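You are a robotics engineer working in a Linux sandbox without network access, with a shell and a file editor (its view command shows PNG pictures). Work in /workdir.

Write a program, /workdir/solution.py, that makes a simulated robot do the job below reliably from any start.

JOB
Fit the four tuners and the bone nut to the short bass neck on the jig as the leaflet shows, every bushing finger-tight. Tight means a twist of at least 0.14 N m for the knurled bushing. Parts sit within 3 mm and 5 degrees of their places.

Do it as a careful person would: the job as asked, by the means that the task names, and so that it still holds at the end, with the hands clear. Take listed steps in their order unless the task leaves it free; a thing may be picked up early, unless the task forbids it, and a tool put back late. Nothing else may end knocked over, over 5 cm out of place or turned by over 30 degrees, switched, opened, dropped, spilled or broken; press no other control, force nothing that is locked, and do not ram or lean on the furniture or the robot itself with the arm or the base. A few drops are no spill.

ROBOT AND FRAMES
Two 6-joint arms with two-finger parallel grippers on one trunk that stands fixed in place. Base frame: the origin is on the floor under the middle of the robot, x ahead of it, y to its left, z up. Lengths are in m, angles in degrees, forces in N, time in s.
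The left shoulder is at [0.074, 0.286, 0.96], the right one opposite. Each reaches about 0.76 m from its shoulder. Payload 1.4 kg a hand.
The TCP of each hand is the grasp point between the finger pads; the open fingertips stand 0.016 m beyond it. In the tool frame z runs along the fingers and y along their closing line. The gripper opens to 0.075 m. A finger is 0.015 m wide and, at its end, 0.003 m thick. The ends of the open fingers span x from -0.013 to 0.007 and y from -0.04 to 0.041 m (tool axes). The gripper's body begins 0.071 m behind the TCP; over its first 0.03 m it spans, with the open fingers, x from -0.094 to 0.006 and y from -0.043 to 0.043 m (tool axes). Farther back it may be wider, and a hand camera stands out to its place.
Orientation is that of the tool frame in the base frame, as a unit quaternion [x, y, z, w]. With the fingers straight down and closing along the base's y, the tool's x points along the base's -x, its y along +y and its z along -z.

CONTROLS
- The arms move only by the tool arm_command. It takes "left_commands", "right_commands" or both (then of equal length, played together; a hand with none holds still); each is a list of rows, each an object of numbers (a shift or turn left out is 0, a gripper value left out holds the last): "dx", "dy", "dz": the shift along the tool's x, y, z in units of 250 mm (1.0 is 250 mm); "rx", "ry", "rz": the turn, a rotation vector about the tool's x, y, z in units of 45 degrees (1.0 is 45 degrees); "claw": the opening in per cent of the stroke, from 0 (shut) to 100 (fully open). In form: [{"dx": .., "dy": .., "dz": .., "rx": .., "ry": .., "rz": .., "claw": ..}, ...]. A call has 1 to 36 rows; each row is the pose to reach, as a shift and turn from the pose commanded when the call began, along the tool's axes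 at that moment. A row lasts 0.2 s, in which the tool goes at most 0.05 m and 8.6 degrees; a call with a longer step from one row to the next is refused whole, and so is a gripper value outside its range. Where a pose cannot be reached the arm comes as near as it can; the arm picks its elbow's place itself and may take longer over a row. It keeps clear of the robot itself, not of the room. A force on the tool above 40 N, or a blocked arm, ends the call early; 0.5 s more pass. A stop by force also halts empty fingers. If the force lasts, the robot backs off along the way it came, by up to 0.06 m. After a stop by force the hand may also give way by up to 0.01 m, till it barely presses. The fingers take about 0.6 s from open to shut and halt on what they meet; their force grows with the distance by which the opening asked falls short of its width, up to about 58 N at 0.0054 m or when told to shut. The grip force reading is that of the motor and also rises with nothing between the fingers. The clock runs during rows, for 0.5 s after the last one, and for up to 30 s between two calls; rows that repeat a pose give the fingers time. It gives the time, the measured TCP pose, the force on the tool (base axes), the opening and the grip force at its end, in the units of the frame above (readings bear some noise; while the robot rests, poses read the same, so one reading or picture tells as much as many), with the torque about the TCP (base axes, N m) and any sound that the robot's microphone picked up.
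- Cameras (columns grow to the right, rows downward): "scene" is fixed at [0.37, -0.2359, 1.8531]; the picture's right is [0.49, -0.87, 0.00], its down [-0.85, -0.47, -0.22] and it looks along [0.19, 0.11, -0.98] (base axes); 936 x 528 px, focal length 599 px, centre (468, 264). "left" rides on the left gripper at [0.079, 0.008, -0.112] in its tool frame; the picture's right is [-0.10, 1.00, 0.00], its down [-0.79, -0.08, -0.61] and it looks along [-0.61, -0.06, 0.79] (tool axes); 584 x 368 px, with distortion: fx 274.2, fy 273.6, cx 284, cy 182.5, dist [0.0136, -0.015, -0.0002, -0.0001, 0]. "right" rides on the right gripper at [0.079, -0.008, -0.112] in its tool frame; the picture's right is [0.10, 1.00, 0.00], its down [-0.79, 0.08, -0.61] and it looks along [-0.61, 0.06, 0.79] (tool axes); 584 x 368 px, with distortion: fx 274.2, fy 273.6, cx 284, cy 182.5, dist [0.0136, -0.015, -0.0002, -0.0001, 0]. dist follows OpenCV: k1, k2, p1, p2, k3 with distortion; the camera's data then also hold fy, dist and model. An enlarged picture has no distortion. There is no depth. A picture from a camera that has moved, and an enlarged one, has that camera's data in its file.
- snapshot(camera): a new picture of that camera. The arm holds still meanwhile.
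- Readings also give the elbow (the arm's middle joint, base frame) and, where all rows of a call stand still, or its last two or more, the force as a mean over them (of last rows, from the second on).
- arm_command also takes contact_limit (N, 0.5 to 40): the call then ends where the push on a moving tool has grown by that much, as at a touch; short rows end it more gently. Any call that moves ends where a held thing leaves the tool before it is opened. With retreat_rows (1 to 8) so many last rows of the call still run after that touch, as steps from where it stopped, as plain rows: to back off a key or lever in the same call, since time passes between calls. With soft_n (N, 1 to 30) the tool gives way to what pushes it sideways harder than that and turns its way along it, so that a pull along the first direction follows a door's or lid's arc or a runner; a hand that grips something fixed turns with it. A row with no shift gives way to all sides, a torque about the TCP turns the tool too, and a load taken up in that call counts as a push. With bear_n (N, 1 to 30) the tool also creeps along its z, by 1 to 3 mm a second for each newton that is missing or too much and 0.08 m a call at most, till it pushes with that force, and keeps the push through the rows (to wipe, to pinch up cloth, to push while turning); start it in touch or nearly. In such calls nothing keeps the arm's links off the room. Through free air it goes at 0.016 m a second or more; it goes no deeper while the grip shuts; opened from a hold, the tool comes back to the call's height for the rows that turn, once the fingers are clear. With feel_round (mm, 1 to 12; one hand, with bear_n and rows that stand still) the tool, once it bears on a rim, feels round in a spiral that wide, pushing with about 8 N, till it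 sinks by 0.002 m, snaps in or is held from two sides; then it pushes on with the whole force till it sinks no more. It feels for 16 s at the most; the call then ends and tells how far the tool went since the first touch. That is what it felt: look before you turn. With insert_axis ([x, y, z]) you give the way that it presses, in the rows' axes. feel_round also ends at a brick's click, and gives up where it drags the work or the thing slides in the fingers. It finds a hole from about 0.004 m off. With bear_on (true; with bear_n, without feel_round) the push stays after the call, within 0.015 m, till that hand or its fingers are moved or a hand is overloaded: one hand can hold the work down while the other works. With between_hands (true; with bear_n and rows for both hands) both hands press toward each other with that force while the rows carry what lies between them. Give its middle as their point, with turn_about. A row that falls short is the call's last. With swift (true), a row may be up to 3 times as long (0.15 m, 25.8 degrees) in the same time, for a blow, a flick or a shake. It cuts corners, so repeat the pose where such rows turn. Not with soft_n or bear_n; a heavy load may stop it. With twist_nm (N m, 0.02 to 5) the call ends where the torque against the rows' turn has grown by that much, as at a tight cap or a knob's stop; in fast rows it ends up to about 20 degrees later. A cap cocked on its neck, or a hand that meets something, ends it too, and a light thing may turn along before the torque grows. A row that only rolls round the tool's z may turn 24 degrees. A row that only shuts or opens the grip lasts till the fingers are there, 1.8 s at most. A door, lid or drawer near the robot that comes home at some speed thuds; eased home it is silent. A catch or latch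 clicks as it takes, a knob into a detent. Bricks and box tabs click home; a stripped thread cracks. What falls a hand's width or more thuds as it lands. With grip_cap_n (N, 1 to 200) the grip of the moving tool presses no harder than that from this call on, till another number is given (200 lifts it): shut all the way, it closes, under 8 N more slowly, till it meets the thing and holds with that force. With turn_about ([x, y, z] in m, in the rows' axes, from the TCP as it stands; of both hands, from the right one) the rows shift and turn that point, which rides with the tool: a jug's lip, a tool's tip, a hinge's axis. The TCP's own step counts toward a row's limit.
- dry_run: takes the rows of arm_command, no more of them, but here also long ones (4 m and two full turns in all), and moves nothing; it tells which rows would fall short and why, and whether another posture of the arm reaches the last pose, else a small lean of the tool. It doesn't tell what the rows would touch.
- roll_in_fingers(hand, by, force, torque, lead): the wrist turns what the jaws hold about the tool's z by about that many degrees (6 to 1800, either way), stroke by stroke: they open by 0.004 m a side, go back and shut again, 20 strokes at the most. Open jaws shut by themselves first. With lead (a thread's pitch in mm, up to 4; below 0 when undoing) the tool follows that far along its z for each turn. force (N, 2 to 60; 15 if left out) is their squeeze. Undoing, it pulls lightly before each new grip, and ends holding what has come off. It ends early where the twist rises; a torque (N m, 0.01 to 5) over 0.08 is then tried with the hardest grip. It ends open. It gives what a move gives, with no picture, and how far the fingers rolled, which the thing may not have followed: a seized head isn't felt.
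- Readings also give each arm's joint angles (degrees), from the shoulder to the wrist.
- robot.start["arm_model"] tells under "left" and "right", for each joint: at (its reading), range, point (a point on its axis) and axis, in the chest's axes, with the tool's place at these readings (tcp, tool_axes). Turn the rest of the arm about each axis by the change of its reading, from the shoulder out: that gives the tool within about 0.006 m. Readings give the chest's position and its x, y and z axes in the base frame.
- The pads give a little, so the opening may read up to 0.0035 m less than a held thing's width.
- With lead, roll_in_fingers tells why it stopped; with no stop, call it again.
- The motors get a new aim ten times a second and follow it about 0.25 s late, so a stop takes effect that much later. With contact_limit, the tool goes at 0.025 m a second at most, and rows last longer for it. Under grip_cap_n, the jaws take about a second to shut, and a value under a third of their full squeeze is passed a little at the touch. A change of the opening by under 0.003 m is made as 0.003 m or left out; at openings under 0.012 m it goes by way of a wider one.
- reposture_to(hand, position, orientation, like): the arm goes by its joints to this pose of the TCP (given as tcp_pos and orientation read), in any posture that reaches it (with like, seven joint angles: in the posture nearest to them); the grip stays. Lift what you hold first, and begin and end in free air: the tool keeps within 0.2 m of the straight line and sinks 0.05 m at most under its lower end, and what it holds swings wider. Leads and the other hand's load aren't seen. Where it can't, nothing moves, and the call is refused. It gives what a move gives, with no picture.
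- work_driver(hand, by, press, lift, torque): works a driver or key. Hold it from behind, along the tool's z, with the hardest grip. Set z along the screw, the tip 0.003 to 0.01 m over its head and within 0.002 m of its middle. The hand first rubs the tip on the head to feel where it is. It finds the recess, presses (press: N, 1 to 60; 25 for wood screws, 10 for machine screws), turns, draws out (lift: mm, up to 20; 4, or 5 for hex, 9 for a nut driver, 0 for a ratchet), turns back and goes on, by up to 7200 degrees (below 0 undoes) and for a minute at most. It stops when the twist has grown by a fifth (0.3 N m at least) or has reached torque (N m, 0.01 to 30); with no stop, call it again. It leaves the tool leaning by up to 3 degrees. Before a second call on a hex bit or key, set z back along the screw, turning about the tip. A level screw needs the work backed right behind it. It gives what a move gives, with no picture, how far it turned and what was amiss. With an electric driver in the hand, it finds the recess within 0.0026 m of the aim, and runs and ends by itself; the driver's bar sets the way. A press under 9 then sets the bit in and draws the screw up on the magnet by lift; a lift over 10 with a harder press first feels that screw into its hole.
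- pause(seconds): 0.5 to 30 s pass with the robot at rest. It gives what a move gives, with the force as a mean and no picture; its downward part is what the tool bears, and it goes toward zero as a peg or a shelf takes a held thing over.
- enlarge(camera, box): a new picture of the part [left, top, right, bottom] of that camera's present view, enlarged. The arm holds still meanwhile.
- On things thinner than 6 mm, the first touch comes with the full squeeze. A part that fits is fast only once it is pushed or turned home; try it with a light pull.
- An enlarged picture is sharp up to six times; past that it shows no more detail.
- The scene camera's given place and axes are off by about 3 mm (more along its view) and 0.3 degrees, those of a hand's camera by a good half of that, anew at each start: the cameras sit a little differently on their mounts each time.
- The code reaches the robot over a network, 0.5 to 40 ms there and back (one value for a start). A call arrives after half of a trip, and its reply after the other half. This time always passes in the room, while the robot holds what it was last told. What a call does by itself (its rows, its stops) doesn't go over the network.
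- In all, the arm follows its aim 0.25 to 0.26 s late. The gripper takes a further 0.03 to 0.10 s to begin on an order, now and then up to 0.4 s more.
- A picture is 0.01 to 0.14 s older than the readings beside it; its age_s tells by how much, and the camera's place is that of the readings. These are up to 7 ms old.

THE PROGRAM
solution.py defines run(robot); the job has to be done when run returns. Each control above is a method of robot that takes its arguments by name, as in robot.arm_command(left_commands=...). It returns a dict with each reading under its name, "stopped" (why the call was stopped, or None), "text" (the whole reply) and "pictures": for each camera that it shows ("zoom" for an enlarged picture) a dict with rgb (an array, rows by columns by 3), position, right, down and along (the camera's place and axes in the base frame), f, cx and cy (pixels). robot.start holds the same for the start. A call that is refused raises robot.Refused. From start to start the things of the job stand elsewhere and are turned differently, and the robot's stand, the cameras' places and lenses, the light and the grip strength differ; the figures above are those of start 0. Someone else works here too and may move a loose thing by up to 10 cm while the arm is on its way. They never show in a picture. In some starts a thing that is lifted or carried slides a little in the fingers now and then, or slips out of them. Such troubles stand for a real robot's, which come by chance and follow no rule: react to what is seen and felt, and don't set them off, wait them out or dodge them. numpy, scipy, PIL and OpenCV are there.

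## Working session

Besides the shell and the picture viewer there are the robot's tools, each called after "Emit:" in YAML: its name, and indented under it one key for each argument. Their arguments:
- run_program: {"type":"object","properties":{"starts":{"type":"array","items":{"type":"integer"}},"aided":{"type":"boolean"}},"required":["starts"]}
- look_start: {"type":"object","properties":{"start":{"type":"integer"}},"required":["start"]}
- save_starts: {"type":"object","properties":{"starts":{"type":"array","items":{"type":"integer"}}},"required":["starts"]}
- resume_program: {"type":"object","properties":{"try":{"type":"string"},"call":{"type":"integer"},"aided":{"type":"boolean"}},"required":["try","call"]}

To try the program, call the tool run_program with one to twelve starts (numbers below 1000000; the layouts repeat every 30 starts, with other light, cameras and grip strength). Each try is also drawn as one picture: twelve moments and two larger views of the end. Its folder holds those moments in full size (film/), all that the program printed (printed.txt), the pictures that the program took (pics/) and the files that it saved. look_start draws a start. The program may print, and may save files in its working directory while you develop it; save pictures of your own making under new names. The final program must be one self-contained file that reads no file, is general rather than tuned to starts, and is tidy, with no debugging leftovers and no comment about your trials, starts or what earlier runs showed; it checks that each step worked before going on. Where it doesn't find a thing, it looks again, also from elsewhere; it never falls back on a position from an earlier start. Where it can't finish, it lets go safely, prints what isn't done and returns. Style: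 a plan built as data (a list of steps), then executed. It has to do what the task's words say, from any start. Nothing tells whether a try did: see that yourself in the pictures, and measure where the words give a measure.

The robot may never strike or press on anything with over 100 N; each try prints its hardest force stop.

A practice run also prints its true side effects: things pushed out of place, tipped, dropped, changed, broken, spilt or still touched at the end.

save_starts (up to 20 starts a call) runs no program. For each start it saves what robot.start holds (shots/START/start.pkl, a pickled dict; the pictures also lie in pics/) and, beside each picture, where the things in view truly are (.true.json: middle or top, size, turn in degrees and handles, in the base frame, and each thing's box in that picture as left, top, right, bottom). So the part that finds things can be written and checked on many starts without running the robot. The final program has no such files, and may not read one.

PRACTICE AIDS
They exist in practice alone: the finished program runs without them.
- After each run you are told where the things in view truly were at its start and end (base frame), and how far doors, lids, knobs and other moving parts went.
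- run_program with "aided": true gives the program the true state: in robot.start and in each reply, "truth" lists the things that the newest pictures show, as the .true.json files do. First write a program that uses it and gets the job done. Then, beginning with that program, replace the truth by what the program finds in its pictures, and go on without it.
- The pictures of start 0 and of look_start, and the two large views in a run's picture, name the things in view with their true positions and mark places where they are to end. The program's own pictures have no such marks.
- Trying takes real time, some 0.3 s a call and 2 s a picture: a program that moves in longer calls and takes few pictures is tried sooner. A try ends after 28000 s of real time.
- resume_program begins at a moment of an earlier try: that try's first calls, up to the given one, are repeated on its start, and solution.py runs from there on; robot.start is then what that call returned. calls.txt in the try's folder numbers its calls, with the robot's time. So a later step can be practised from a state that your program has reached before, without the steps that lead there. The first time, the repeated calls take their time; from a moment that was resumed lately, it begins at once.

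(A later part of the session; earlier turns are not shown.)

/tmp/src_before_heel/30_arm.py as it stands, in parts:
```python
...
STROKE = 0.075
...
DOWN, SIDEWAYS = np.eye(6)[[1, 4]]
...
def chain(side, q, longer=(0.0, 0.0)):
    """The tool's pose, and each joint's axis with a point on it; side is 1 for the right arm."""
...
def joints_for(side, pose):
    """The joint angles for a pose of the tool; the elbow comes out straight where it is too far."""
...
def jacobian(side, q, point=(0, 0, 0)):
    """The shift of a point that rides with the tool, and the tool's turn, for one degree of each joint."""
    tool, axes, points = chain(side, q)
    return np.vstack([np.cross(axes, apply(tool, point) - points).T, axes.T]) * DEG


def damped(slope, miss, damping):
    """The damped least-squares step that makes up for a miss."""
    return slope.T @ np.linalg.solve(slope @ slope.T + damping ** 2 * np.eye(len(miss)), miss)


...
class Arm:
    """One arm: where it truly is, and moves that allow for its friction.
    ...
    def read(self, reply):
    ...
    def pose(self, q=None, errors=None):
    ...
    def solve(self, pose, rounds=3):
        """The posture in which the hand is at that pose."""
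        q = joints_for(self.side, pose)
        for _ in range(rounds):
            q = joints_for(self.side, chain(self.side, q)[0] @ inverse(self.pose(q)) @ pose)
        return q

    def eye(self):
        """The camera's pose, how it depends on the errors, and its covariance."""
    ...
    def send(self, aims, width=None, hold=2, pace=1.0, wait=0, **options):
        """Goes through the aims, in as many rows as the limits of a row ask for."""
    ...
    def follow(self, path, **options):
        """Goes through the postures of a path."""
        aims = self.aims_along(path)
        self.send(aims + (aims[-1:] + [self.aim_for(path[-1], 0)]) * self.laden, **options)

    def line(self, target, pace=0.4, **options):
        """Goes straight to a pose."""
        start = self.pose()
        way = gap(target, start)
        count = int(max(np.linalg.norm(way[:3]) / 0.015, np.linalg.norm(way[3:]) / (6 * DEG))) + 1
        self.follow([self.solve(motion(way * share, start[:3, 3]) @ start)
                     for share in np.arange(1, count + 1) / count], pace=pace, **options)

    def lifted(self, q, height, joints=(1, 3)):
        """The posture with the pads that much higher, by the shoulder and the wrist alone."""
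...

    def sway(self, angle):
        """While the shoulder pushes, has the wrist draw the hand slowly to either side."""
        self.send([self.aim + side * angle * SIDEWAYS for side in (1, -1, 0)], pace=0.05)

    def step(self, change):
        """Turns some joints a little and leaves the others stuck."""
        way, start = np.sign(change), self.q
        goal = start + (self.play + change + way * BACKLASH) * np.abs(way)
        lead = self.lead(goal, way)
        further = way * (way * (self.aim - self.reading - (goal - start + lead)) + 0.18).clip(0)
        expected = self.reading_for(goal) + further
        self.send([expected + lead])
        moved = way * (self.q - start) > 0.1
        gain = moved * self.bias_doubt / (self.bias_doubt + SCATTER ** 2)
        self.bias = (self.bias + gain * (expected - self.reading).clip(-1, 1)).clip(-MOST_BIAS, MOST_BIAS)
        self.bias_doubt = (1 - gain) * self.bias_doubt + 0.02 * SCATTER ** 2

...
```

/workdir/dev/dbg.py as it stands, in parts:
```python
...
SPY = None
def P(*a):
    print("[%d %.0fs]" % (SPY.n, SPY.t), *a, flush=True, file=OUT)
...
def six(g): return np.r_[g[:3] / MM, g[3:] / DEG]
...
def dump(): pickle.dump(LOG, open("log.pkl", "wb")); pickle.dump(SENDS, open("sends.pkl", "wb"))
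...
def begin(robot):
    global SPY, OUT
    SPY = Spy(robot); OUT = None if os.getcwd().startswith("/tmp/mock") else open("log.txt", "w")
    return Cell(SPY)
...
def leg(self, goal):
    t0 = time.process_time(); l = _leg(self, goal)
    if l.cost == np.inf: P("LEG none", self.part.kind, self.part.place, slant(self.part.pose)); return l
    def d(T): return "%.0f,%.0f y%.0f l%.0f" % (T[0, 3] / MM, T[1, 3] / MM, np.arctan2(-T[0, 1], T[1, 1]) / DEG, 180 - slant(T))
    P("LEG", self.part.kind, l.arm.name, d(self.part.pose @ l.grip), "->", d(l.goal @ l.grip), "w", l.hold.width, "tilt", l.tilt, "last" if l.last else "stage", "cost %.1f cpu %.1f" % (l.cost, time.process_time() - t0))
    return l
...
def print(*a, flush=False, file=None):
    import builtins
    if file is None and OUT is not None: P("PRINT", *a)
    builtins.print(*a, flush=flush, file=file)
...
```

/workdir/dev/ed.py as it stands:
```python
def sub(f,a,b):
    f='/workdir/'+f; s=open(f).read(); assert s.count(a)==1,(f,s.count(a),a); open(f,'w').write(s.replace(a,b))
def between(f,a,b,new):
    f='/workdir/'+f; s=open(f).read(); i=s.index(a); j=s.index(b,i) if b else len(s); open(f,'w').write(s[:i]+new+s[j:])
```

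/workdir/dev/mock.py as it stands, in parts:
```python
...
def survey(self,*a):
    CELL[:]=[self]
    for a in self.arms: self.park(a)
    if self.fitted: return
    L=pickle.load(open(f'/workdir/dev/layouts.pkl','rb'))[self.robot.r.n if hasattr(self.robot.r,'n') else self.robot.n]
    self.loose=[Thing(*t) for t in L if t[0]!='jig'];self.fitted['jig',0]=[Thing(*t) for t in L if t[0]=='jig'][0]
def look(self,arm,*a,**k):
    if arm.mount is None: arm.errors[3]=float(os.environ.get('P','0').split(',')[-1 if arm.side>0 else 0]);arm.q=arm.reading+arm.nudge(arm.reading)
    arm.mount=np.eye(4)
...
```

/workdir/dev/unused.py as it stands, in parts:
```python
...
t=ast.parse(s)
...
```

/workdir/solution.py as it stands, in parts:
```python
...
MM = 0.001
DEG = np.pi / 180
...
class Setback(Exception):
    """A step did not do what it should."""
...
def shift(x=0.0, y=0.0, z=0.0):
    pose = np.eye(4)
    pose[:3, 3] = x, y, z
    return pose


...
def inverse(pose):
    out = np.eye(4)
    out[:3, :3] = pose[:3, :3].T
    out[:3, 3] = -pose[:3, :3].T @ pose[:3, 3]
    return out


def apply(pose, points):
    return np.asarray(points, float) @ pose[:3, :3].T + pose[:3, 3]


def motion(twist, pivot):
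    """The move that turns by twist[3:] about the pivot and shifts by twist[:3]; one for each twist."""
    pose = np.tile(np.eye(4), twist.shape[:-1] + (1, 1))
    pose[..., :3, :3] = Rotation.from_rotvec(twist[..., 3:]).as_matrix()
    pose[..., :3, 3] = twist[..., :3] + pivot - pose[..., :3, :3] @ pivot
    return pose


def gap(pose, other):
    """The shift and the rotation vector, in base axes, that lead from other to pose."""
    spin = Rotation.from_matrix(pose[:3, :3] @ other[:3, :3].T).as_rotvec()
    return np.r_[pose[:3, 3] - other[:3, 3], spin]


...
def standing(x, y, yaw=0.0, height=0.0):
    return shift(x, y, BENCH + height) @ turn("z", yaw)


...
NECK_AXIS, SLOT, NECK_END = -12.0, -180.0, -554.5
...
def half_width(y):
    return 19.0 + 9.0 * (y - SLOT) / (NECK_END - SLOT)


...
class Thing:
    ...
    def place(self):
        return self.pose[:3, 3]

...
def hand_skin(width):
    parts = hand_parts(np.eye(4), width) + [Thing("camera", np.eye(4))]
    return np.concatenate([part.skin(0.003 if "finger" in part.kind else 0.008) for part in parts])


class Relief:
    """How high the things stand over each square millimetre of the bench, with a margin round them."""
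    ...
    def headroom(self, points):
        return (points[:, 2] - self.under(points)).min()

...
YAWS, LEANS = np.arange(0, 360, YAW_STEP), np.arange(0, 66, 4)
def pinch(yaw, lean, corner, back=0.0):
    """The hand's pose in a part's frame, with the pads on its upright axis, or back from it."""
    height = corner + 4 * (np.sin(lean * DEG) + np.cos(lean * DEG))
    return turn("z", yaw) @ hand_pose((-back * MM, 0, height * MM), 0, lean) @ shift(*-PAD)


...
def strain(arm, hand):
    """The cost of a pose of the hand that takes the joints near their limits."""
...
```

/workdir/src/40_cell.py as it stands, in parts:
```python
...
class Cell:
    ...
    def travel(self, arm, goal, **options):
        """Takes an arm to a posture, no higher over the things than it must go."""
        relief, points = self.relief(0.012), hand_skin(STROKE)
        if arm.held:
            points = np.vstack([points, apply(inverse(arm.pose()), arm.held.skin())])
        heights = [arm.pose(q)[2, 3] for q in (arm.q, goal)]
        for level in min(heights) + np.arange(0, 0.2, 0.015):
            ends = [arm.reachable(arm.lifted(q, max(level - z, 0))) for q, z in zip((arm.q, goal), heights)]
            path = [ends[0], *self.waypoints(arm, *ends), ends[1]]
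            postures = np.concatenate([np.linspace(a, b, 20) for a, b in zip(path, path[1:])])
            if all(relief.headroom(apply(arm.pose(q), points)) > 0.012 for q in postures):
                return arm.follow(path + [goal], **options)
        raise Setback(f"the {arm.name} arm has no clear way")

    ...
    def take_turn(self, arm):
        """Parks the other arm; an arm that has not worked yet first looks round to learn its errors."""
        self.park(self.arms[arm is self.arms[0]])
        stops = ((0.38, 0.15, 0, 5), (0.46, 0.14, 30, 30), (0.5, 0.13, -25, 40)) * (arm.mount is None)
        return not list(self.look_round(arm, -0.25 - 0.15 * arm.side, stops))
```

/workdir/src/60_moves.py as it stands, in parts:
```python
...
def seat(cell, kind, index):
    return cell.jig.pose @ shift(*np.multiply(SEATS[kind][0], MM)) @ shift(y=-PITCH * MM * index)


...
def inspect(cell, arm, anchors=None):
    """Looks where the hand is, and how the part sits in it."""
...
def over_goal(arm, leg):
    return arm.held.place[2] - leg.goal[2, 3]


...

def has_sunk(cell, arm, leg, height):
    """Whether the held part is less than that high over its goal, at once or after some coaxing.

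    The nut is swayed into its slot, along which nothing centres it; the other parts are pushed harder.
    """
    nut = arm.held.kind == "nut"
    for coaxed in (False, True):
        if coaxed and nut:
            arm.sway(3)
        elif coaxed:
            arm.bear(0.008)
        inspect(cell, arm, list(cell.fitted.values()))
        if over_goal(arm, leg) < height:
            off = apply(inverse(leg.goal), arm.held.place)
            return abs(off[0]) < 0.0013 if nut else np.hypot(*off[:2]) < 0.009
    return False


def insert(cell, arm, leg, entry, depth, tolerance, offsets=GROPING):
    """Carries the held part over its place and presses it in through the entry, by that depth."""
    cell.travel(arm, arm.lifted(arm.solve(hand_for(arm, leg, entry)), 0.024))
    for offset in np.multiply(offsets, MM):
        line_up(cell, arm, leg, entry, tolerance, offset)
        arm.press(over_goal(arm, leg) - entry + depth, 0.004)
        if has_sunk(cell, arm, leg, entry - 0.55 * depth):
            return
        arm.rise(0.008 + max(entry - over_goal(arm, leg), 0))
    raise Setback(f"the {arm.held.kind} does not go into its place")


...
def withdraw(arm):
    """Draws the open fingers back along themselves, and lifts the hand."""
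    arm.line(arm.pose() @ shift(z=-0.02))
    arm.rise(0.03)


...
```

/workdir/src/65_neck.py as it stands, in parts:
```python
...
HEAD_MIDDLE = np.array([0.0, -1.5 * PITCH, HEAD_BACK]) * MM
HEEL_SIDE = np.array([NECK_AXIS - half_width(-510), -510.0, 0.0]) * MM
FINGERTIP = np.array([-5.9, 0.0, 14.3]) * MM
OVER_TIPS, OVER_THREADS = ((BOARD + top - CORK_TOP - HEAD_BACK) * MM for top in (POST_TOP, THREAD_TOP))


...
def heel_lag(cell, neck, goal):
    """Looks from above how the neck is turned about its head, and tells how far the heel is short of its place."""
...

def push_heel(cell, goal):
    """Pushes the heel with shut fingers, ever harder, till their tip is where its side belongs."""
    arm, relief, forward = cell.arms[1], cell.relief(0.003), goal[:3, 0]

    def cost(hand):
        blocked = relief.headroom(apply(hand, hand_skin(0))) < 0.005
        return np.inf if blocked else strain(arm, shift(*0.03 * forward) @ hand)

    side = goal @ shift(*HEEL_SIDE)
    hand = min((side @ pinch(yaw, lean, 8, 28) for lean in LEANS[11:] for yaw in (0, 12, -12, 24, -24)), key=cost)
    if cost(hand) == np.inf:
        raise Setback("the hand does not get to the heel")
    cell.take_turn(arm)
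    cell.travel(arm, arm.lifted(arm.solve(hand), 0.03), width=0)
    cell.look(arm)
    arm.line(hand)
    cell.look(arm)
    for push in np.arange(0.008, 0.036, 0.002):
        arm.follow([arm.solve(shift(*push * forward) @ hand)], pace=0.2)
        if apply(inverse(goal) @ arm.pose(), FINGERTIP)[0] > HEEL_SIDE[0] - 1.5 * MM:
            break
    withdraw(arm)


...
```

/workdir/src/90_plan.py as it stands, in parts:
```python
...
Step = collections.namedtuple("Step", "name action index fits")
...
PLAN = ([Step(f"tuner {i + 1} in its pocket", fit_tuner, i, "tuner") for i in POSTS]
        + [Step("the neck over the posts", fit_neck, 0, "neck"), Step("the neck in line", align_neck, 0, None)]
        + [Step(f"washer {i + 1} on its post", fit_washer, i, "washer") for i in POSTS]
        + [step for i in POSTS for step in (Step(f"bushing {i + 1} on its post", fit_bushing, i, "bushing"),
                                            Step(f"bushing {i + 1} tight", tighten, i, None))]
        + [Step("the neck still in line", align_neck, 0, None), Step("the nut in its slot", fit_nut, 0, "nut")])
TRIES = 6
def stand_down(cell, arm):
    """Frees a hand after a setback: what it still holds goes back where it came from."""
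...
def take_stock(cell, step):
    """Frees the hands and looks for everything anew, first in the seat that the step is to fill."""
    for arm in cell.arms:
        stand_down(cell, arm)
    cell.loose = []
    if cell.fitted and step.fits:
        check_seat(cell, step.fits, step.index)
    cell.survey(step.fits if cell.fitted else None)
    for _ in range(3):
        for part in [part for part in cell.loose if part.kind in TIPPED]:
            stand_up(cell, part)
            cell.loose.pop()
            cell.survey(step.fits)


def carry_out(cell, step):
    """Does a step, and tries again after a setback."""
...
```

```bash
cd /workdir; cp -r src /tmp/src_before_twist; cat > /tmp/p.py <<'E'
import sys; sys.path.insert(0,'/workdir/dev')
from ed import *
between('src/30_arm.py','    def sway(self, angle):','    def step(self, change):','''    def sway(self, change):
        """While the shoulder pushes, has some joints draw the hand slowly to either side."""
        self.send([self.aim + side * change for side in (1, -1, 0)], pace=0.05)

    def twist(self, angle):
        """While the shoulder pushes, turns the held part to and fro about the upright."""
        self.sway(damped(jacobian(self.side, self.q, self.grip[:3, 3]), angle * DEG * np.eye(6)[5], 0.01 * DEG))

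''')
between('src/60_moves.py','def has_sunk(','def insert(','''def has_sunk(cell, arm, leg, height):
    """Whether the held part is less than that high over its goal, at once or after some coaxing.

    The nut is swayed into its slot, along which nothing centres it; the other parts are pushed harder.
    A tuner is also twisted, since the fingers hide its key, and with it how it is turned.
    """
    kind = arm.held.kind
    coaxing = [(arm.sway, 3 * SIDEWAYS) if kind == "nut" else (arm.bear, 0.008)] + [(arm.twist, 7)] * (kind == "tuner")
    while True:
        inspect(cell, arm, list(cell.fitted.values()))
        if over_goal(arm, leg) < height:
            off = apply(inverse(leg.goal), arm.held.place)
            return abs(off[0]) < 0.0013 if kind == "nut" else np.hypot(*off[:2]) < 0.009
        if not coaxing:
            return False
        move, amount = coaxing.pop(0)
        move(amount)


''')
sub('src/40_cell.py','''        """Takes an arm to a posture, no higher over the things than it must go."""
        relief, points = self.relief(0.012), hand_skin(STROKE)
''','''        """Takes an arm to a posture, no higher over the things than it must go.

        It keeps its distance from the surroundings too, unless it begins close to them.
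        """
        relief, points = self.relief(0.012), hand_skin(STROKE)
''')
sub('src/40_cell.py','''        heights = [arm.pose(q)[2, 3] for q in (arm.q, goal)]
''','''        if relief.headroom(apply(shift(z=0.15) @ arm.pose(), points)) < 0.03:
            relief = Relief(self.things, 0.012)
        heights = [arm.pose(q)[2, 3] for q in (arm.q, goal)]
''')
sub('src/65_neck.py','''HEEL_SIDE = np.array([NECK_AXIS - half_width(-510), -510.0, 0.0]) * MM
''','''HEEL_SIDE, HEAD_SIDE = np.array([(NECK_AXIS - half_width(-510), -510, 0), (-46.3, -15, -1)]) * MM
''')
s=open('src/65_neck.py').read(); s=s[:s.index('def push_heel(')]+'''def push_neck(cell, arm, goal, side, beyond):
    """Pushes the neck's near side with shut fingers, ever harder, till their tip is that far beyond its place."""
    relief, forward, target = cell.relief(0.003), goal[:3, 0], goal @ shift(*side)

    def cost(hand):
        blocked = relief.headroom(apply(hand, hand_skin(0))) < 0.005
        return np.inf if blocked else strain(arm, shift(*0.03 * forward) @ hand)

    hand = min((target @ pinch(yaw, lean, 8, 28) for lean in LEANS[11:] for yaw in (0, 12, -12, 24, -24)), key=cost)
    if cost(hand) == np.inf:
        raise Setback("the hand does not get to the neck's side")
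    cell.take_turn(arm)
    cell.travel(arm, arm.lifted(arm.solve(hand), 0.03), width=0)
    cell.look(arm)
    arm.line(hand)
    cell.look(arm)
    for push in np.arange(0.008, 0.036, 0.002):
        arm.follow([arm.solve(shift(*push * forward) @ hand)], pace=0.2)
        if apply(inverse(target) @ arm.pose(), FINGERTIP)[0] > beyond:
            break
    withdraw(arm)


def align_neck(cell, index, limit=MOST_LAG):
    """The posts leave the heel some play: it is pushed forward, or brought back by a push on the head."""
    neck, goal = cell.fitted["neck", index], seat(cell, "neck", index)
    lag = heel_lag(cell, neck, goal)
    if lag > limit:
        push_neck(cell, cell.arms[1], goal, HEEL_SIDE, -0.0035)
    elif lag < -MOST_LAG:
        push_neck(cell, cell.arms[0], goal, HEAD_SIDE, 0.014)
    if not -MOST_LAG <= lag <= limit and abs(heel_lag(cell, neck, goal)) > MOST_LAG:
        raise Setback("the neck stays askew on the jig")
    neck.pose = goal
'''
s=s.replace('''FINGERTIP = np.array([-5.9, 0.0, 14.3]) * MM
''','''FINGERTIP = np.array([-5.9, 0.0, 14.3]) * MM
MOST_LAG = 0.0055
''')
open('src/65_neck.py','w').write(s)
sub('src/90_plan.py','''        + [Step("the neck over the posts", fit_neck, 0, "neck"), Step("the neck in line", align_neck, 0, None)]
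''','''        + [Step("the neck over the posts", fit_neck, 0, "neck"),
           Step("the neck in line", functools.partial(align_neck, limit=0.003), 0, None)]
''')
sub('src/90_plan.py','''[Step("the neck still in line", align_neck, 0, None), Step("the nut in its slot", fit_nut, 0, "nut")]''','''[Step("the nut in its slot", fit_nut, 0, "nut"), Step("the neck still in line", align_neck, 0, None)]''')
sub('src/90_plan.py','''    for arm in cell.arms:
        with contextlib.suppress(Setback, robot.Refused):
            stand_down''','''    for arm in 3 * cell.arms:
        with contextlib.suppress(Setback, robot.Refused):
            stand_down''')
E
python /tmp/p.py; cat > dev/e20.py <<'E'
def truth(tag):
    if os.getcwd().startswith("/tmp/mock"): return
    SPY.snapshot(camera="scene")
    T = SPY.truth["things"] if isinstance(SPY.truth, dict) else SPY.truth
    P("TRUE", tag, [(t["centre"], t["tilt"]) for t in T if "neck" in t["name"]], [(t["yaw"], t["tilt"], t["centre"][0], t["centre"][2]) for t in T if t["name"] == "bass tuner"])
_twist, _hand_for, _fit_tuner, _bear = Arm.twist, hand_for, fit_tuner, Arm.bear
BIAS = [0]
def twist(self, angle):
    b = self.pose(); truth("pre"); _twist(self, angle); P("TWIST", six(gap(self.pose(), b)), "F", self.force, "w %.1f" % (self.width / MM)); truth("post")
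Arm.twist = twist
def hand_for(arm, leg, *a, **k):
    h = _hand_for(arm, leg, *a, **k)
    return motion(np.r_[0, 0, 0, 0, 0, BIAS[0] * DEG], leg.goal[:3, 3]) @ h
def run(robot):
    cell = begin(robot)
    try:
        for step, BIAS[0] in zip(PLAN[:4], (4, -4, 6, -6)):
            if not carry_out(cell, step): break
    except Exception:
        traceback.print_exc()
    for arm in cell.arms:
        with contextlib.suppress(Setback, SPY.Refused): stand_down(cell, arm)
    dump()
E
python dev/build.py; python dev/unused.py; python dev/build.py dev/dbg.py dev/e20.py; timeout 300 python dev/mock.py 9 2>&1 | tail -5; python - <<'E'
import numpy as np
G={'__name__':'sol'};exec(compile(open('/workdir/solution.py').read(),'s','exec'),G);globals().update({k:v for k,v in G.items() if not k.startswith('__')})
for x,y,yaw,lean in ((.71,.27,-18,44),(.61,.27,0,22),(.66,.4,40,35),(.71,.2,0,56)):
    h=standing(x,y,0,.025)@pinch(yaw,lean,20);q=joints_for(-1,h);g=inverse(h)@standing(x,y,0,.025)
    c=damped(jacobian(-1,q,g[:3,3]),7*DEG*np.eye(6)[5],.01*DEG)
    print(q,c,[six(gap(chain(-1,q+s*c)[0]@g,h@g)) for s in (1,-1)])
E
```

```text
built 2133 lines
once: []
attr never read set()
long []
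built 2336 lines
[72 141s]  press [ -4.    1.1 -16.7   0.4   1.4   0. ] of 12.9 F [0.7, 0.0, 0.0] part [709.6 124.3  14. ]
[74 143s]  fingers 30.0 -> 30.0  0 N
[75 145s]  accept tuner [0. 0. 0. 0. 0. 0.] True
[77 147s]  fingers 42.0 -> 42.0  0 N
mock 9 sim 157 s, cpu 33 s
[  0.2  69.5  45.4  22.5  77.8 -13. ] [ 1.1 -1.7  3.7 -3.2  5.5  6.1] [array([ 0.1, -0. ,  0.5, -0.1, -0.3,  7. ]), array([-0.2, -0.1,  0.5, -0.1, -0.3, -6.9])]
[ 3.3 61.4 53.  43.6 91.2  3. ] [ 0.3  0.1 -0.2  0.3  2.7  6.8] [array([ 0.4,  0. ,  0.1, -0. , -0.2,  7. ]), array([ 0.4, -0. ,  0.1,  0. , -0.2, -7. ])]
[ -6.1  69.1  41.1  39.6 108.6  28.8] [ 0.7  3.  -6.2  5.5  3.8  7. ] [array([-0.7,  0.3,  0.2,  0.2, -0.2,  6.9]), array([-0.1,  0.2,  0.3,  0.2, -0.2, -7.1])]
[10.7 62.  68.8 -6.3 98.9  6. ] [ 1.5  0.7 -1.6  1.6  7.   4.9] [array([-0.3,  0.1,  0.7,  0. , -0.3,  7. ]), array([-0.2, -0. ,  0.7,  0. , -0.3, -7. ])]
```

```bash
cd /workdir; sed -i 's/np.eye(6)\[5\], 0.01 \* DEG))/np.eye(6)[5], 0.02 * DEG))/' src/30_arm.py; grep -n "def twist" -A3 src/30_arm.py; python dev/build.py dev/dbg.py dev/e20.py
```

```text
314:    def twist(self, angle):
315-        """While the shoulder pushes, turns the held part to and fro about the upright."""
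316-        self.sway(damped(jacobian(self.side, self.q, self.grip[:3, 3]), angle * DEG * np.eye(6)[5], 0.02 * DEG))
317-
built 2336 lines
```

Emit:
run_program:
  starts: [240,241,242,243,246,248,249,252,253,258]
  aided: true

```text
start 240: the program ran to its end; ended at 774 s after 442 calls; force stops 0; side effects: none; picture: runs/049_start240/film.png
truly, at the start (base frame, m): short bass neck middle [0.579, -0.139, 0.755], turned -90.0 degrees; bone nut middle [0.526, -0.572, 0.745], turned -102.0 degrees; bass tuner middle [0.454, 0.005, 0.766], turned 114.0 degrees; washer middle [0.49, -0.126, 0.756], turned -88.0 degrees; bass tuner middle [0.495, 0.109, 0.766], turned -177.0 degrees; washer middle [0.492, -0.174, 0.756], turned -88.0 degrees; bass tuner middle [0.509, 0.226, 0.766], turned 55.0 degrees; washer middle [0.494, -0.222, 0.756], turned -88.0 degrees; bass tuner middle [0.422, -0.12, 0.766], turned 171.0 degrees; washer middle [0.496, -0.27, 0.756], turned -88.0 degrees; knurled bushing middle [0.61, -0.56, 0.744], turned -7.0 degrees; knurled bushing middle [0.426, -0.438, 0.744], turned -102.0 degrees; knurled bushing middle [0.515, -0.404, 0.744], turned 174.0 degrees; knurled bushing middle [0.585, -0.491, 0.744], turned -39.0 degrees; washer rest middle [0.494, -0.226, 0.747], turned -88.0 degrees
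truly, at the end (base frame, m): short bass neck middle [0.579, -0.139, 0.755], turned -91.0 degrees; bone nut middle [0.526, -0.572, 0.745], turned -102.0 degrees; bass tuner middle [0.73, 0.076, 0.784], turned -88.0 degrees; washer middle [0.49, -0.126, 0.756], turned -88.0 degrees; bass tuner middle [0.73, 0.121, 0.784], turned -88.0 degrees; washer middle [0.492, -0.174, 0.756], turned -88.0 degrees; bass tuner middle [0.73, 0.165, 0.784], turned -89.0 degrees; washer middle [0.494, -0.222, 0.756], turned -88.0 degrees; bass tuner middle [0.73, 0.031, 0.784], turned -89.0 degrees; washer middle [0.496, -0.27, 0.756], turned -88.0 degrees; knurled bushing middle [0.61, -0.56, 0.744], turned -7.0 degrees; knurled bushing middle [0.426, -0.438, 0.744], turned -102.0 degrees; knurled bushing middle [0.515, -0.404, 0.744], turned 174.0 degrees; knurled bushing middle [0.585, -0.491, 0.744], turned -39.0 degrees
tuner 3 in its pocket: the tuner does not go into its place

start 241: the program ran to its end; ended at 457 s after 268 calls; force stops 0; side effects: none; picture: runs/049_start241/film.png
truly, at the start (base frame, m): short bass neck middle [0.529, 0.241, 0.754], turned -92.0 degrees; bone nut middle [0.488, -0.161, 0.745], turned 88.0 degrees; bass tuner middle [0.425, 0.506, 0.766], turned 176.0 degrees; washer middle [0.435, 0.116, 0.756], turned -90.0 degrees; bass tuner middle [0.426, 0.393, 0.766], turned -111.0 degrees; washer middle [0.436, 0.068, 0.756], turned -90.0 degrees; bass tuner middle [0.42, 0.318, 0.766], turned -69.0 degrees; washer middle [0.436, 0.02, 0.756], turned -90.0 degrees; bass tuner middle [0.416, 0.21, 0.766], turned 90.0 degrees; washer middle [0.436, -0.028, 0.756], turned -90.0 degrees; knurled bushing middle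 [0.407, -0.254, 0.744], turned 35.0 degrees; knurled bushing middle [0.504, -0.098, 0.744], turned -122.0 degrees; knurled bushing middle [0.375, -0.091, 0.744], turned 75.0 degrees; knurled bushing middle [0.642, -0.244, 0.744], turned 43.0 degrees; valve middle [0.518, -0.445, 0.793], turned -90.0 degrees; valve holder middle [0.518, -0.445, 0.751], turned -90.0 degrees
truly, at the end (base frame, m): short bass neck middle [0.529, 0.241, 0.754], turned -92.0 degrees; bone nut middle [0.488, -0.161, 0.745], turned 88.0 degrees; bass tuner middle [0.68, 0.281, 0.784], turned -88.0 degrees; washer middle [0.435, 0.116, 0.756], turned -90.0 degrees; bass tuner middle [0.68, 0.416, 0.784], turned -88.0 degrees; washer middle [0.436, 0.068, 0.756], turned -90.0 degrees; bass tuner middle [0.68, 0.371, 0.784], turned -88.0 degrees; washer middle [0.436, 0.02, 0.756], turned -90.0 degrees; bass tuner middle [0.68, 0.325, 0.784], turned -89.0 degrees; washer middle [0.436, -0.028, 0.756], turned -90.0 degrees; knurled bushing middle [0.407, -0.254, 0.744], turned 35.0 degrees; knurled bushing middle [0.504, -0.098, 0.744], turned -122.0 degrees; knurled bushing middle [0.375, -0.091, 0.744], turned 75.0 degrees; knurled bushing middle [0.642, -0.244, 0.744], turned 43.0 degrees
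tuner 1 in its pocket: the tuner is not where it was

start 242: the program ran to its end; ended at 848 s after 478 calls; force stops 0; side effects: none; picture: runs/049_start242/film.png
truly, at the start (base frame, m): short bass neck middle [0.534, 0.123, 0.755], turned -89.0 degrees; bone nut middle [0.6, -0.05, 0.745], turned -180.0 degrees; bass tuner middle [0.473, 0.485, 0.766], turned -54.0 degrees; washer middle [0.414, 0.114, 0.756], turned -90.0 degrees; bass tuner middle [0.405, 0.31, 0.766], turned -96.0 degrees; washer middle [0.414, 0.066, 0.756], turned -90.0 degrees; bass tuner middle [0.397, 0.424, 0.766], turned 1.0 degrees; washer middle [0.414, 0.018, 0.756], turned -90.0 degrees; bass tuner middle [0.4, 0.224, 0.766], turned 32.0 degrees; washer middle [0.415, -0.03, 0.756], turned -90.0 degrees; knurled bushing middle [0.576, -0.315, 0.744], turned -23.0 degrees; knurled bushing middle [0.496, -0.332, 0.744], turned 77.0 degrees; knurled bushing middle [0.559, -0.259, 0.744], turned -2.0 degrees; knurled bushing middle [0.414, -0.182, 0.744], turned 65.0 degrees; washer rest middle [0.414, 0.014, 0.747], turned -90.0 degrees
truly, at the end (base frame, m): short bass neck middle [0.534, 0.123, 0.755], turned -89.0 degrees; bone nut middle [0.6, -0.05, 0.745], turned -180.0 degrees; bass tuner middle [0.68, 0.366, 0.784], turned -88.0 degrees; washer middle [0.414, 0.114, 0.756], turned -90.0 degrees; bass tuner middle [0.68, 0.276, 0.784], turned -88.0 degrees; washer middle [0.414, 0.066, 0.756], turned -90.0 degrees; bass tuner middle [0.68, 0.23, 0.784], turned -89.0 degrees; washer middle [0.414, 0.018, 0.756], turned -90.0 degrees; bass tuner middle [0.68, 0.321, 0.784], turned -88.0 degrees; washer middle [0.415, -0.03, 0.756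], turned -90.0 degrees; knurled bushing middle [0.576, -0.315, 0.744], turned -23.0 degrees; knurled bushing middle [0.496, -0.332, 0.744], turned 77.0 degrees; knurled bushing middle [0.559, -0.259, 0.744], turned -2.0 degrees; knurled bushing middle [0.414, -0.182, 0.744], turned 65.0 degrees
tuner 3 in its pocket: the tuner does not go into its place
tuner 3 in its pocket: the tuner does not go into its place

start 243: the program ran to its end; ended at 392 s after 231 calls; force stops 0; side effects: none; picture: runs/049_start243/film.png
truly, at the start (base frame, m): short bass neck middle [0.486, 0.145, 0.755], turned -89.0 degrees; bone nut middle [0.534, -0.233, 0.745], turned -115.0 degrees; bass tuner middle [0.45, 0.533, 0.766], turned -88.0 degrees; washer middle [0.396, 0.119, 0.756], turned -91.0 degrees; bass tuner middle [0.379, 0.414, 0.766], turned -98.0 degrees; washer middle [0.395, 0.071, 0.756], turned -91.0 degrees; bass tuner middle [0.357, 0.351, 0.766], turned -81.0 degrees; washer middle [0.395, 0.023, 0.756], turned -91.0 degrees; bass tuner middle [0.38, 0.229, 0.766], turned -90.0 degrees; washer middle [0.394, -0.025, 0.756], turned -91.0 degrees; knurled bushing middle [0.327, -0.041, 0.744], turned 102.0 degrees; knurled bushing middle [0.354, -0.174, 0.744], turned -150.0 degrees; knurled bushing middle [0.416, -0.195, 0.744], turned -103.0 degrees; knurled bushing middle [0.541, -0.297, 0.744], turned -40.0 degrees; washer rest middle [0.395, 0.019, 0.747], turned -91.0 degrees
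truly, at the end (base frame, m): short bass neck middle [0.486, 0.145, 0.755], turned -89.0 degrees; bone nut middle [0.534, -0.233, 0.745], turned -115.0 degrees; bass tuner middle [0.63, 0.416, 0.784], turned -88.0 degrees; washer middle [0.396, 0.119, 0.756], turned -91.0 degrees; bass tuner middle [0.63, 0.371, 0.784], turned -88.0 degrees; washer middle [0.395, 0.071, 0.756], turned -91.0 degrees; bass tuner middle [0.63, 0.281, 0.784], turned -88.0 degrees; washer middle [0.395, 0.023, 0.756], turned -91.0 degrees; bass tuner middle [0.63, 0.326, 0.784], turned -88.0 degrees; washer middle [0.394, -0.025, 0.756], turned -91.0 degrees; knurled bushing middle [0.327, -0.041, 0.744], turned 102.0 degrees; knurled bushing middle [0.354, -0.174, 0.744], turned -150.0 degrees; knurled bushing middle [0.416, -0.195, 0.744], turned -103.0 degrees; knurled bushing middle [0.541, -0.297, 0.744], turned -40.0 degrees

start 246: the program ran to its end; ended at 516 s after 269 calls; force stops 0; side effects: none; picture: runs/049_start246/film.png
truly, at the start (base frame, m): short bass neck middle [0.592, 0.145, 0.755], turned -93.0 degrees; bone nut middle [0.454, -0.192, 0.745], turned -130.0 degrees; bass tuner middle [0.479, 0.485, 0.766], turned 66.0 degrees; washer middle [0.5, 0.064, 0.756], turned -92.0 degrees; bass tuner middle [0.473, 0.155, 0.766], turned 86.0 degrees; washer middle [0.499, 0.016, 0.756], turned -92.0 degrees; bass tuner middle [0.467, 0.328, 0.766], turned 11.0 degrees; washer middle [0.497, -0.032, 0.756], turned -92.0 degrees; bass tuner middle [0.475, 0.23, 0.766], turned 72.0 degrees; washer middle [0.496, -0.08, 0.756], turned -92.0 degrees; knurled bushing middle [0.643, -0.269, 0.744], turned 72.0 degrees; knurled bushing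 middle [0.502, -0.205, 0.744], turned -109.0 degrees; knurled bushing middle [0.51, -0.27, 0.744], turned -140.0 degrees; knurled bushing middle [0.552, -0.234, 0.744], turned 179.0 degrees; washer rest middle [0.497, -0.036, 0.747], turned -92.0 degrees; valve middle [0.568, -0.495, 0.793], turned -90.0 degrees
truly, at the end (base frame, m): short bass neck middle [0.592, 0.145, 0.755], turned -93.0 degrees; bone nut middle [0.454, -0.192, 0.745], turned -130.0 degrees; bass tuner middle [0.73, 0.365, 0.784], turned -90.0 degrees; washer middle [0.5, 0.064, 0.756], turned -92.0 degrees; bass tuner middle [0.73, 0.23, 0.784], turned -90.0 degrees; washer middle [0.499, 0.016, 0.756], turned -92.0 degrees; bass tuner middle [0.73, 0.275, 0.784], turned -89.0 degrees; washer middle [0.497, -0.032, 0.756], turned -92.0 degrees; bass tuner middle [0.73, 0.32, 0.784], turned -89.0 degrees; washer middle [0.496, -0.08, 0.756], turned -92.0 degrees; knurled bushing middle [0.643, -0.269, 0.744], turned 72.0 degrees; knurled bushing middle [0.502, -0.205, 0.744], turned -109.0 degrees; knurled bushing middle [0.51, -0.27, 0.744], turned -140.0 degrees; knurled bushing middle [0.552, -0.234, 0.744], turned 179.0 degrees
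tuner 2 in its pocket: the tuner is not where it was

start 248: the program ran to its end; ended at 304 s after 169 calls; force stops 0; side effects: none; picture: runs/049_start248/film.png
truly, at the start (base frame, m): short bass neck middle [0.588, 0.102, 0.755], turned -90.0 degrees; bone nut middle [0.561, -0.253, 0.745], turned -69.0 degrees; bass tuner middle [0.55, 0.497, 0.766], turned -119.0 degrees; washer middle [0.507, 0.106, 0.756], turned -95.0 degrees; bass tuner middle [0.46, 0.212, 0.766], turned -142.0 degrees; washer middle [0.503, 0.058, 0.756], turned -95.0 degrees; bass tuner middle [0.433, 0.458, 0.766], turned 131.0 degrees; washer middle [0.499, 0.01, 0.756], turned -95.0 degrees; bass tuner middle [0.525, 0.209, 0.766], turned 1.0 degrees; washer middle [0.495, -0.038, 0.756], turned -95.0 degrees; knurled bushing middle [0.505, -0.164, 0.744], turned -55.0 degrees; knurled bushing middle [0.425, 0.034, 0.744], turned -169.0 degrees; knurled bushing middle [0.54, -0.356, 0.744], turned -58.0 degrees; knurled bushing middle [0.43, -0.177, 0.744], turned 160.0 degrees; washer rest middle [0.499, 0.006, 0.747], turned -95.0 degrees; valve middle [0.568, -0.495, 0.793], turned -90.0 degrees
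truly, at the end (base frame, m): short bass neck middle [0.588, 0.102, 0.755], turned -90.0 degrees; bone nut middle [0.561, -0.253, 0.745], turned -69.0 degrees; bass tuner middle [0.73, 0.366, 0.784], turned -88.0 degrees; washer middle [0.507, 0.106, 0.756], turned -95.0 degrees; bass tuner middle [0.73, 0.276, 0.784], turned -88.0 degrees; washer middle [0.503, 0.058, 0.756], turned -95.0 degrees; bass tuner middle [0.73, 0.231, 0.784], turned -88.0 degrees; washer middle [0.499, 0.01, 0.756], turned -95.0 degrees; bass tuner middle [0.73, 0.32, 0.784], turned -90.0 degrees; washer middle [0.495, -0.038, 0.756], turned -95.0 degrees; knurled bushing middle [0.505, -0.164, 0.744], turned -55.0 degrees; knurled bushing middle [0.425, 0.034, 0.744], turned -169.0 degrees; knurled bushing middle [0.54, -0.356, 0.744], turned -58.0 degrees; knurled bushing middle [0.43, -0.177, 0.744], turned 160.0 degrees

start 249: the program ran to its end; ended at 1967 s after 953 calls; force stops 0; side effects: none; picture: runs/049_start249/film.png
truly, at the start (base frame, m): short bass neck middle [0.588, 0.002, 0.755], turned -90.0 degrees; bone nut middle [0.524, -0.106, 0.745], turned -13.0 degrees; bass tuner middle [0.48, 0.217, 0.766], turned 96.0 degrees; washer middle [0.483, -0.01, 0.756], turned -90.0 degrees; bass tuner middle [0.488, 0.343, 0.766], turned 116.0 degrees; washer middle [0.483, -0.058, 0.756], turned -90.0 degrees; bass tuner middle [0.489, 0.16, 0.766], turned -76.0 degrees; washer middle [0.483, -0.106, 0.756], turned -90.0 degrees; bass tuner middle [0.49, 0.054, 0.766], turned -105.0 degrees; washer middle [0.483, -0.154, 0.756], turned -90.0 degrees; knurled bushing middle [0.538, -0.474, 0.744], turned 174.0 degrees; knurled bushing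 middle [0.564, -0.333, 0.744], turned 167.0 degrees; knurled bushing middle [0.429, -0.234, 0.744], turned -103.0 degrees; knurled bushing middle [0.517, -0.333, 0.744], turned -31.0 degrees; washer rest middle [0.483, -0.11, 0.747], turned -90.0 degrees
truly, at the end (base frame, m): short bass neck middle [0.588, 0.002, 0.755], turned -90.0 degrees; bone nut middle [0.524, -0.106, 0.745], turned -13.0 degrees; bass tuner middle [0.73, 0.266, 0.784], turned -88.0 degrees; washer middle [0.483, -0.01, 0.756], turned -90.0 degrees; bass tuner middle [0.73, 0.13, 0.784], turned -88.0 degrees; washer middle [0.483, -0.058, 0.756], turned -90.0 degrees; bass tuner middle [0.73, 0.22, 0.784], turned -89.0 degrees; washer middle [0.483, -0.106, 0.756], turned -90.0 degrees; bass tuner middle [0.73, 0.176, 0.784], turned -88.0 degrees; washer middle [0.483, -0.154, 0.756], turned -90.0 degrees; knurled bushing middle [0.538, -0.474, 0.744], turned 174.0 degrees; knurled bushing middle [0.564, -0.333, 0.744], turned 167.0 degrees; knurled bushing middle [0.429, -0.234, 0.744], turned -103.0 degrees; knurled bushing middle [0.517, -0.333, 0.744], turned -31.0 degrees
tuner 2 in its pocket: the left arm was stopped: stopped in row 4 (left hand): the held thing left the tool; the commanded pose is now the measured one
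tuner 3 in its pocket: the tuner does not go into its place
tuner 3 in its pocket: the tuner does not go into its place
tuner 3 in its pocket: the tuner does not go into its place
tuner 4 in its pocket: the left arm was stopped: stopped in row 12 (left hand): the held thing left the tool; the commanded pose is now the measured one
tuner 4 in its pocket: no loose tuner is to be seen
tuner 4 in its pocket: no loose tuner is to be seen
tuner 4 in its pocket: the tuner is not where it was
tuner 4 in its pocket: the tuner is not where it was

start 252: the program ran to its end; ended at 1682 s after 944 calls; force stops 0; side effects: none; picture: runs/049_start252/film.png
truly, at the start (base frame, m): short bass neck middle [0.589, 0.145, 0.755], turned -88.0 degrees; bone nut middle [0.514, -0.293, 0.745], turned -123.0 degrees; bass tuner middle [0.549, 0.526, 0.766], turned -157.0 degrees; washer middle [0.474, 0.149, 0.756], turned -94.0 degrees; bass tuner middle [0.428, 0.339, 0.766], turned -168.0 degrees; washer middle [0.471, 0.101, 0.756], turned -94.0 degrees; bass tuner middle [0.495, 0.392, 0.766], turned -7.0 degrees; washer middle [0.467, 0.053, 0.756], turned -94.0 degrees; bass tuner middle [0.493, 0.231, 0.766], turned 171.0 degrees; washer middle [0.464, 0.005, 0.756], turned -94.0 degrees; knurled bushing middle [0.546, -0.216, 0.744], turned 134.0 degrees; knurled bushing middle [0.475, -0.178, 0.744], turned 27.0 degrees; knurled bushing middle [0.494, -0.118, 0.744], turned 111.0 degrees; knurled bushing middle [0.691, -0.194, 0.744], turned -137.0 degrees; valve middle [0.568, -0.445, 0.793], turned -90.0 degrees; valve holder middle [0.568, -0.445, 0.751], turned -90.0 degrees
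truly, at the end (base frame, m): short bass neck middle [0.589, 0.145, 0.755], turned -88.0 degrees; bone nut middle [0.514, -0.293, 0.745], turned -123.0 degrees; bass tuner middle [0.73, 0.416, 0.784], turned -88.0 degrees; washer middle [0.474, 0.149, 0.756], turned -94.0 degrees; bass tuner middle [0.73, 0.281, 0.784], turned -88.0 degrees; washer middle [0.471, 0.101, 0.756], turned -94.0 degrees; bass tuner middle [0.73, 0.37, 0.784], turned -89.0 degrees; washer middle [0.467, 0.053, 0.756], turned -94.0 degrees; bass tuner middle [0.73, 0.325, 0.784], turned -89.0 degrees; washer middle [0.464, 0.005, 0.756], turned -94.0 degrees; knurled bushing middle [0.546, -0.216, 0.744], turned 134.0 degrees; knurled bushing middle [0.475, -0.178, 0.744], turned 27.0 degrees; knurled bushing middle [0.494, -0.118, 0.744], turned 111.0 degrees; knurled bushing middle [0.691, -0.194, 0.744], turned -137.0 degrees
tuner 3 in its pocket: the tuner does not go into its place
tuner 3 in its pocket: the tuner does not go into its place
tuner 3 in its pocket: the tuner does not go into its place
tuner 3 in its pocket: the tuner does not go into its place

start 253: the program ran to its end; ended at 318 s after 172 calls; force stops 0; side effects: none; picture: runs/049_start253/film.png
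truly, at the start (base frame, m): short bass neck middle [0.498, 0.206, 0.755], turned -88.0 degrees; bone nut middle [0.409, -0.168, 0.745], turned 166.0 degrees; bass tuner middle [0.37, 0.394, 0.766], turned 56.0 degrees; washer middle [0.402, 0.135, 0.756], turned -96.0 degrees; bass tuner middle [0.391, 0.279, 0.766], turned -79.0 degrees; washer middle [0.397, 0.087, 0.756], turned -96.0 degrees; bass tuner middle [0.347, 0.484, 0.766], turned -3.0 degrees; washer middle [0.391, 0.04, 0.756], turned -96.0 degrees; bass tuner middle [0.37, 0.212, 0.766], turned 91.0 degrees; washer middle [0.386, -0.008, 0.756], turned -96.0 degrees; knurled bushing middle [0.357, -0.125, 0.744], turned 8.0 degrees; knurled bushing middle [0.394, -0.327, 0.744], turned -167.0 degrees; knurled bushing middle [0.369, -0.226, 0.744], turned -6.0 degrees; knurled bushing middle [0.558, -0.334, 0.744], turned 50.0 degrees; valve middle [0.468, -0.495, 0.793], turned -90.0 degrees; washer rest middle [0.391, 0.036, 0.747], turned -96.0 degrees
truly, at the end (base frame, m): short bass neck middle [0.498, 0.206, 0.755], turned -88.0 degrees; bone nut middle [0.409, -0.168, 0.745], turned 166.0 degrees; bass tuner middle [0.63, 0.365, 0.784], turned -90.0 degrees; washer middle [0.402, 0.135, 0.756], turned -96.0 degrees; bass tuner middle [0.63, 0.321, 0.784], turned -88.0 degrees; washer middle [0.397, 0.087, 0.756], turned -96.0 degrees; bass tuner middle [0.63, 0.23, 0.784], turned -89.0 degrees; washer middle [0.391, 0.04, 0.756], turned -96.0 degrees; bass tuner middle [0.63, 0.275, 0.784], turned -90.0 degrees; washer middle [0.386, -0.008, 0.756], turned -96.0 degrees; knurled bushing middle [0.357, -0.125, 0.744], turned 8.0 degrees; knurled bushing middle [0.394, -0.327, 0.744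], turned -167.0 degrees; knurled bushing middle [0.369, -0.226, 0.744], turned -6.0 degrees; knurled bushing middle [0.558, -0.334, 0.744], turned 50.0 degrees

start 258: the program ran to its end; ended at 337 s after 198 calls; force stops 0; side effects: none; picture: runs/049_start258/film.png
truly, at the start (base frame, m): short bass neck middle [0.59, 0.067, 0.755], turned -93.0 degrees; bone nut middle [0.683, -0.324, 0.745], turned 129.0 degrees; bass tuner middle [0.598, 0.403, 0.766], turned -105.0 degrees; washer middle [0.492, 0.018, 0.756], turned -95.0 degrees; bass tuner middle [0.458, 0.328, 0.766], turned 25.0 degrees; washer middle [0.488, -0.029, 0.756], turned -95.0 degrees; bass tuner middle [0.484, 0.224, 0.766], turned -103.0 degrees; washer middle [0.483, -0.077, 0.756], turned -95.0 degrees; bass tuner middle [0.468, 0.146, 0.766], turned -11.0 degrees; washer middle [0.479, -0.125, 0.756], turned -95.0 degrees; knurled bushing middle [0.418, -0.173, 0.744], turned 93.0 degrees; knurled bushing middle [0.517, -0.399, 0.744], turned -76.0 degrees; knurled bushing middle [0.447, -0.295, 0.744], turned -24.0 degrees; knurled bushing middle [0.547, -0.318, 0.744], turned -155.0 degrees; washer rest middle [0.483, -0.081, 0.747], turned -95.0 degrees
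truly, at the end (base frame, m): short bass neck middle [0.59, 0.067, 0.755], turned -93.0 degrees; bone nut middle [0.683, -0.324, 0.745], turned 129.0 degrees; bass tuner middle [0.73, 0.316, 0.784], turned -88.0 degrees; washer middle [0.492, 0.018, 0.756], turned -95.0 degrees; bass tuner middle [0.73, 0.27, 0.784], turned -89.0 degrees; washer middle [0.488, -0.029, 0.756], turned -95.0 degrees; bass tuner middle [0.73, 0.226, 0.784], turned -89.0 degrees; washer middle [0.483, -0.077, 0.756], turned -95.0 degrees; bass tuner middle [0.73, 0.18, 0.784], turned -90.0 degrees; washer middle [0.479, -0.125, 0.756], turned -95.0 degrees; knurled bushing middle [0.418, -0.173, 0.744], turned 93.0 degrees; knurled bushing middle [0.517, -0.399, 0.744], turned -76.0 degrees; knurled bushing middle [0.447, -0.295, 0.744], turned -24.0 degrees; knurled bushing middle [0.547, -0.318, 0.744], turned -155.0 degrees
```

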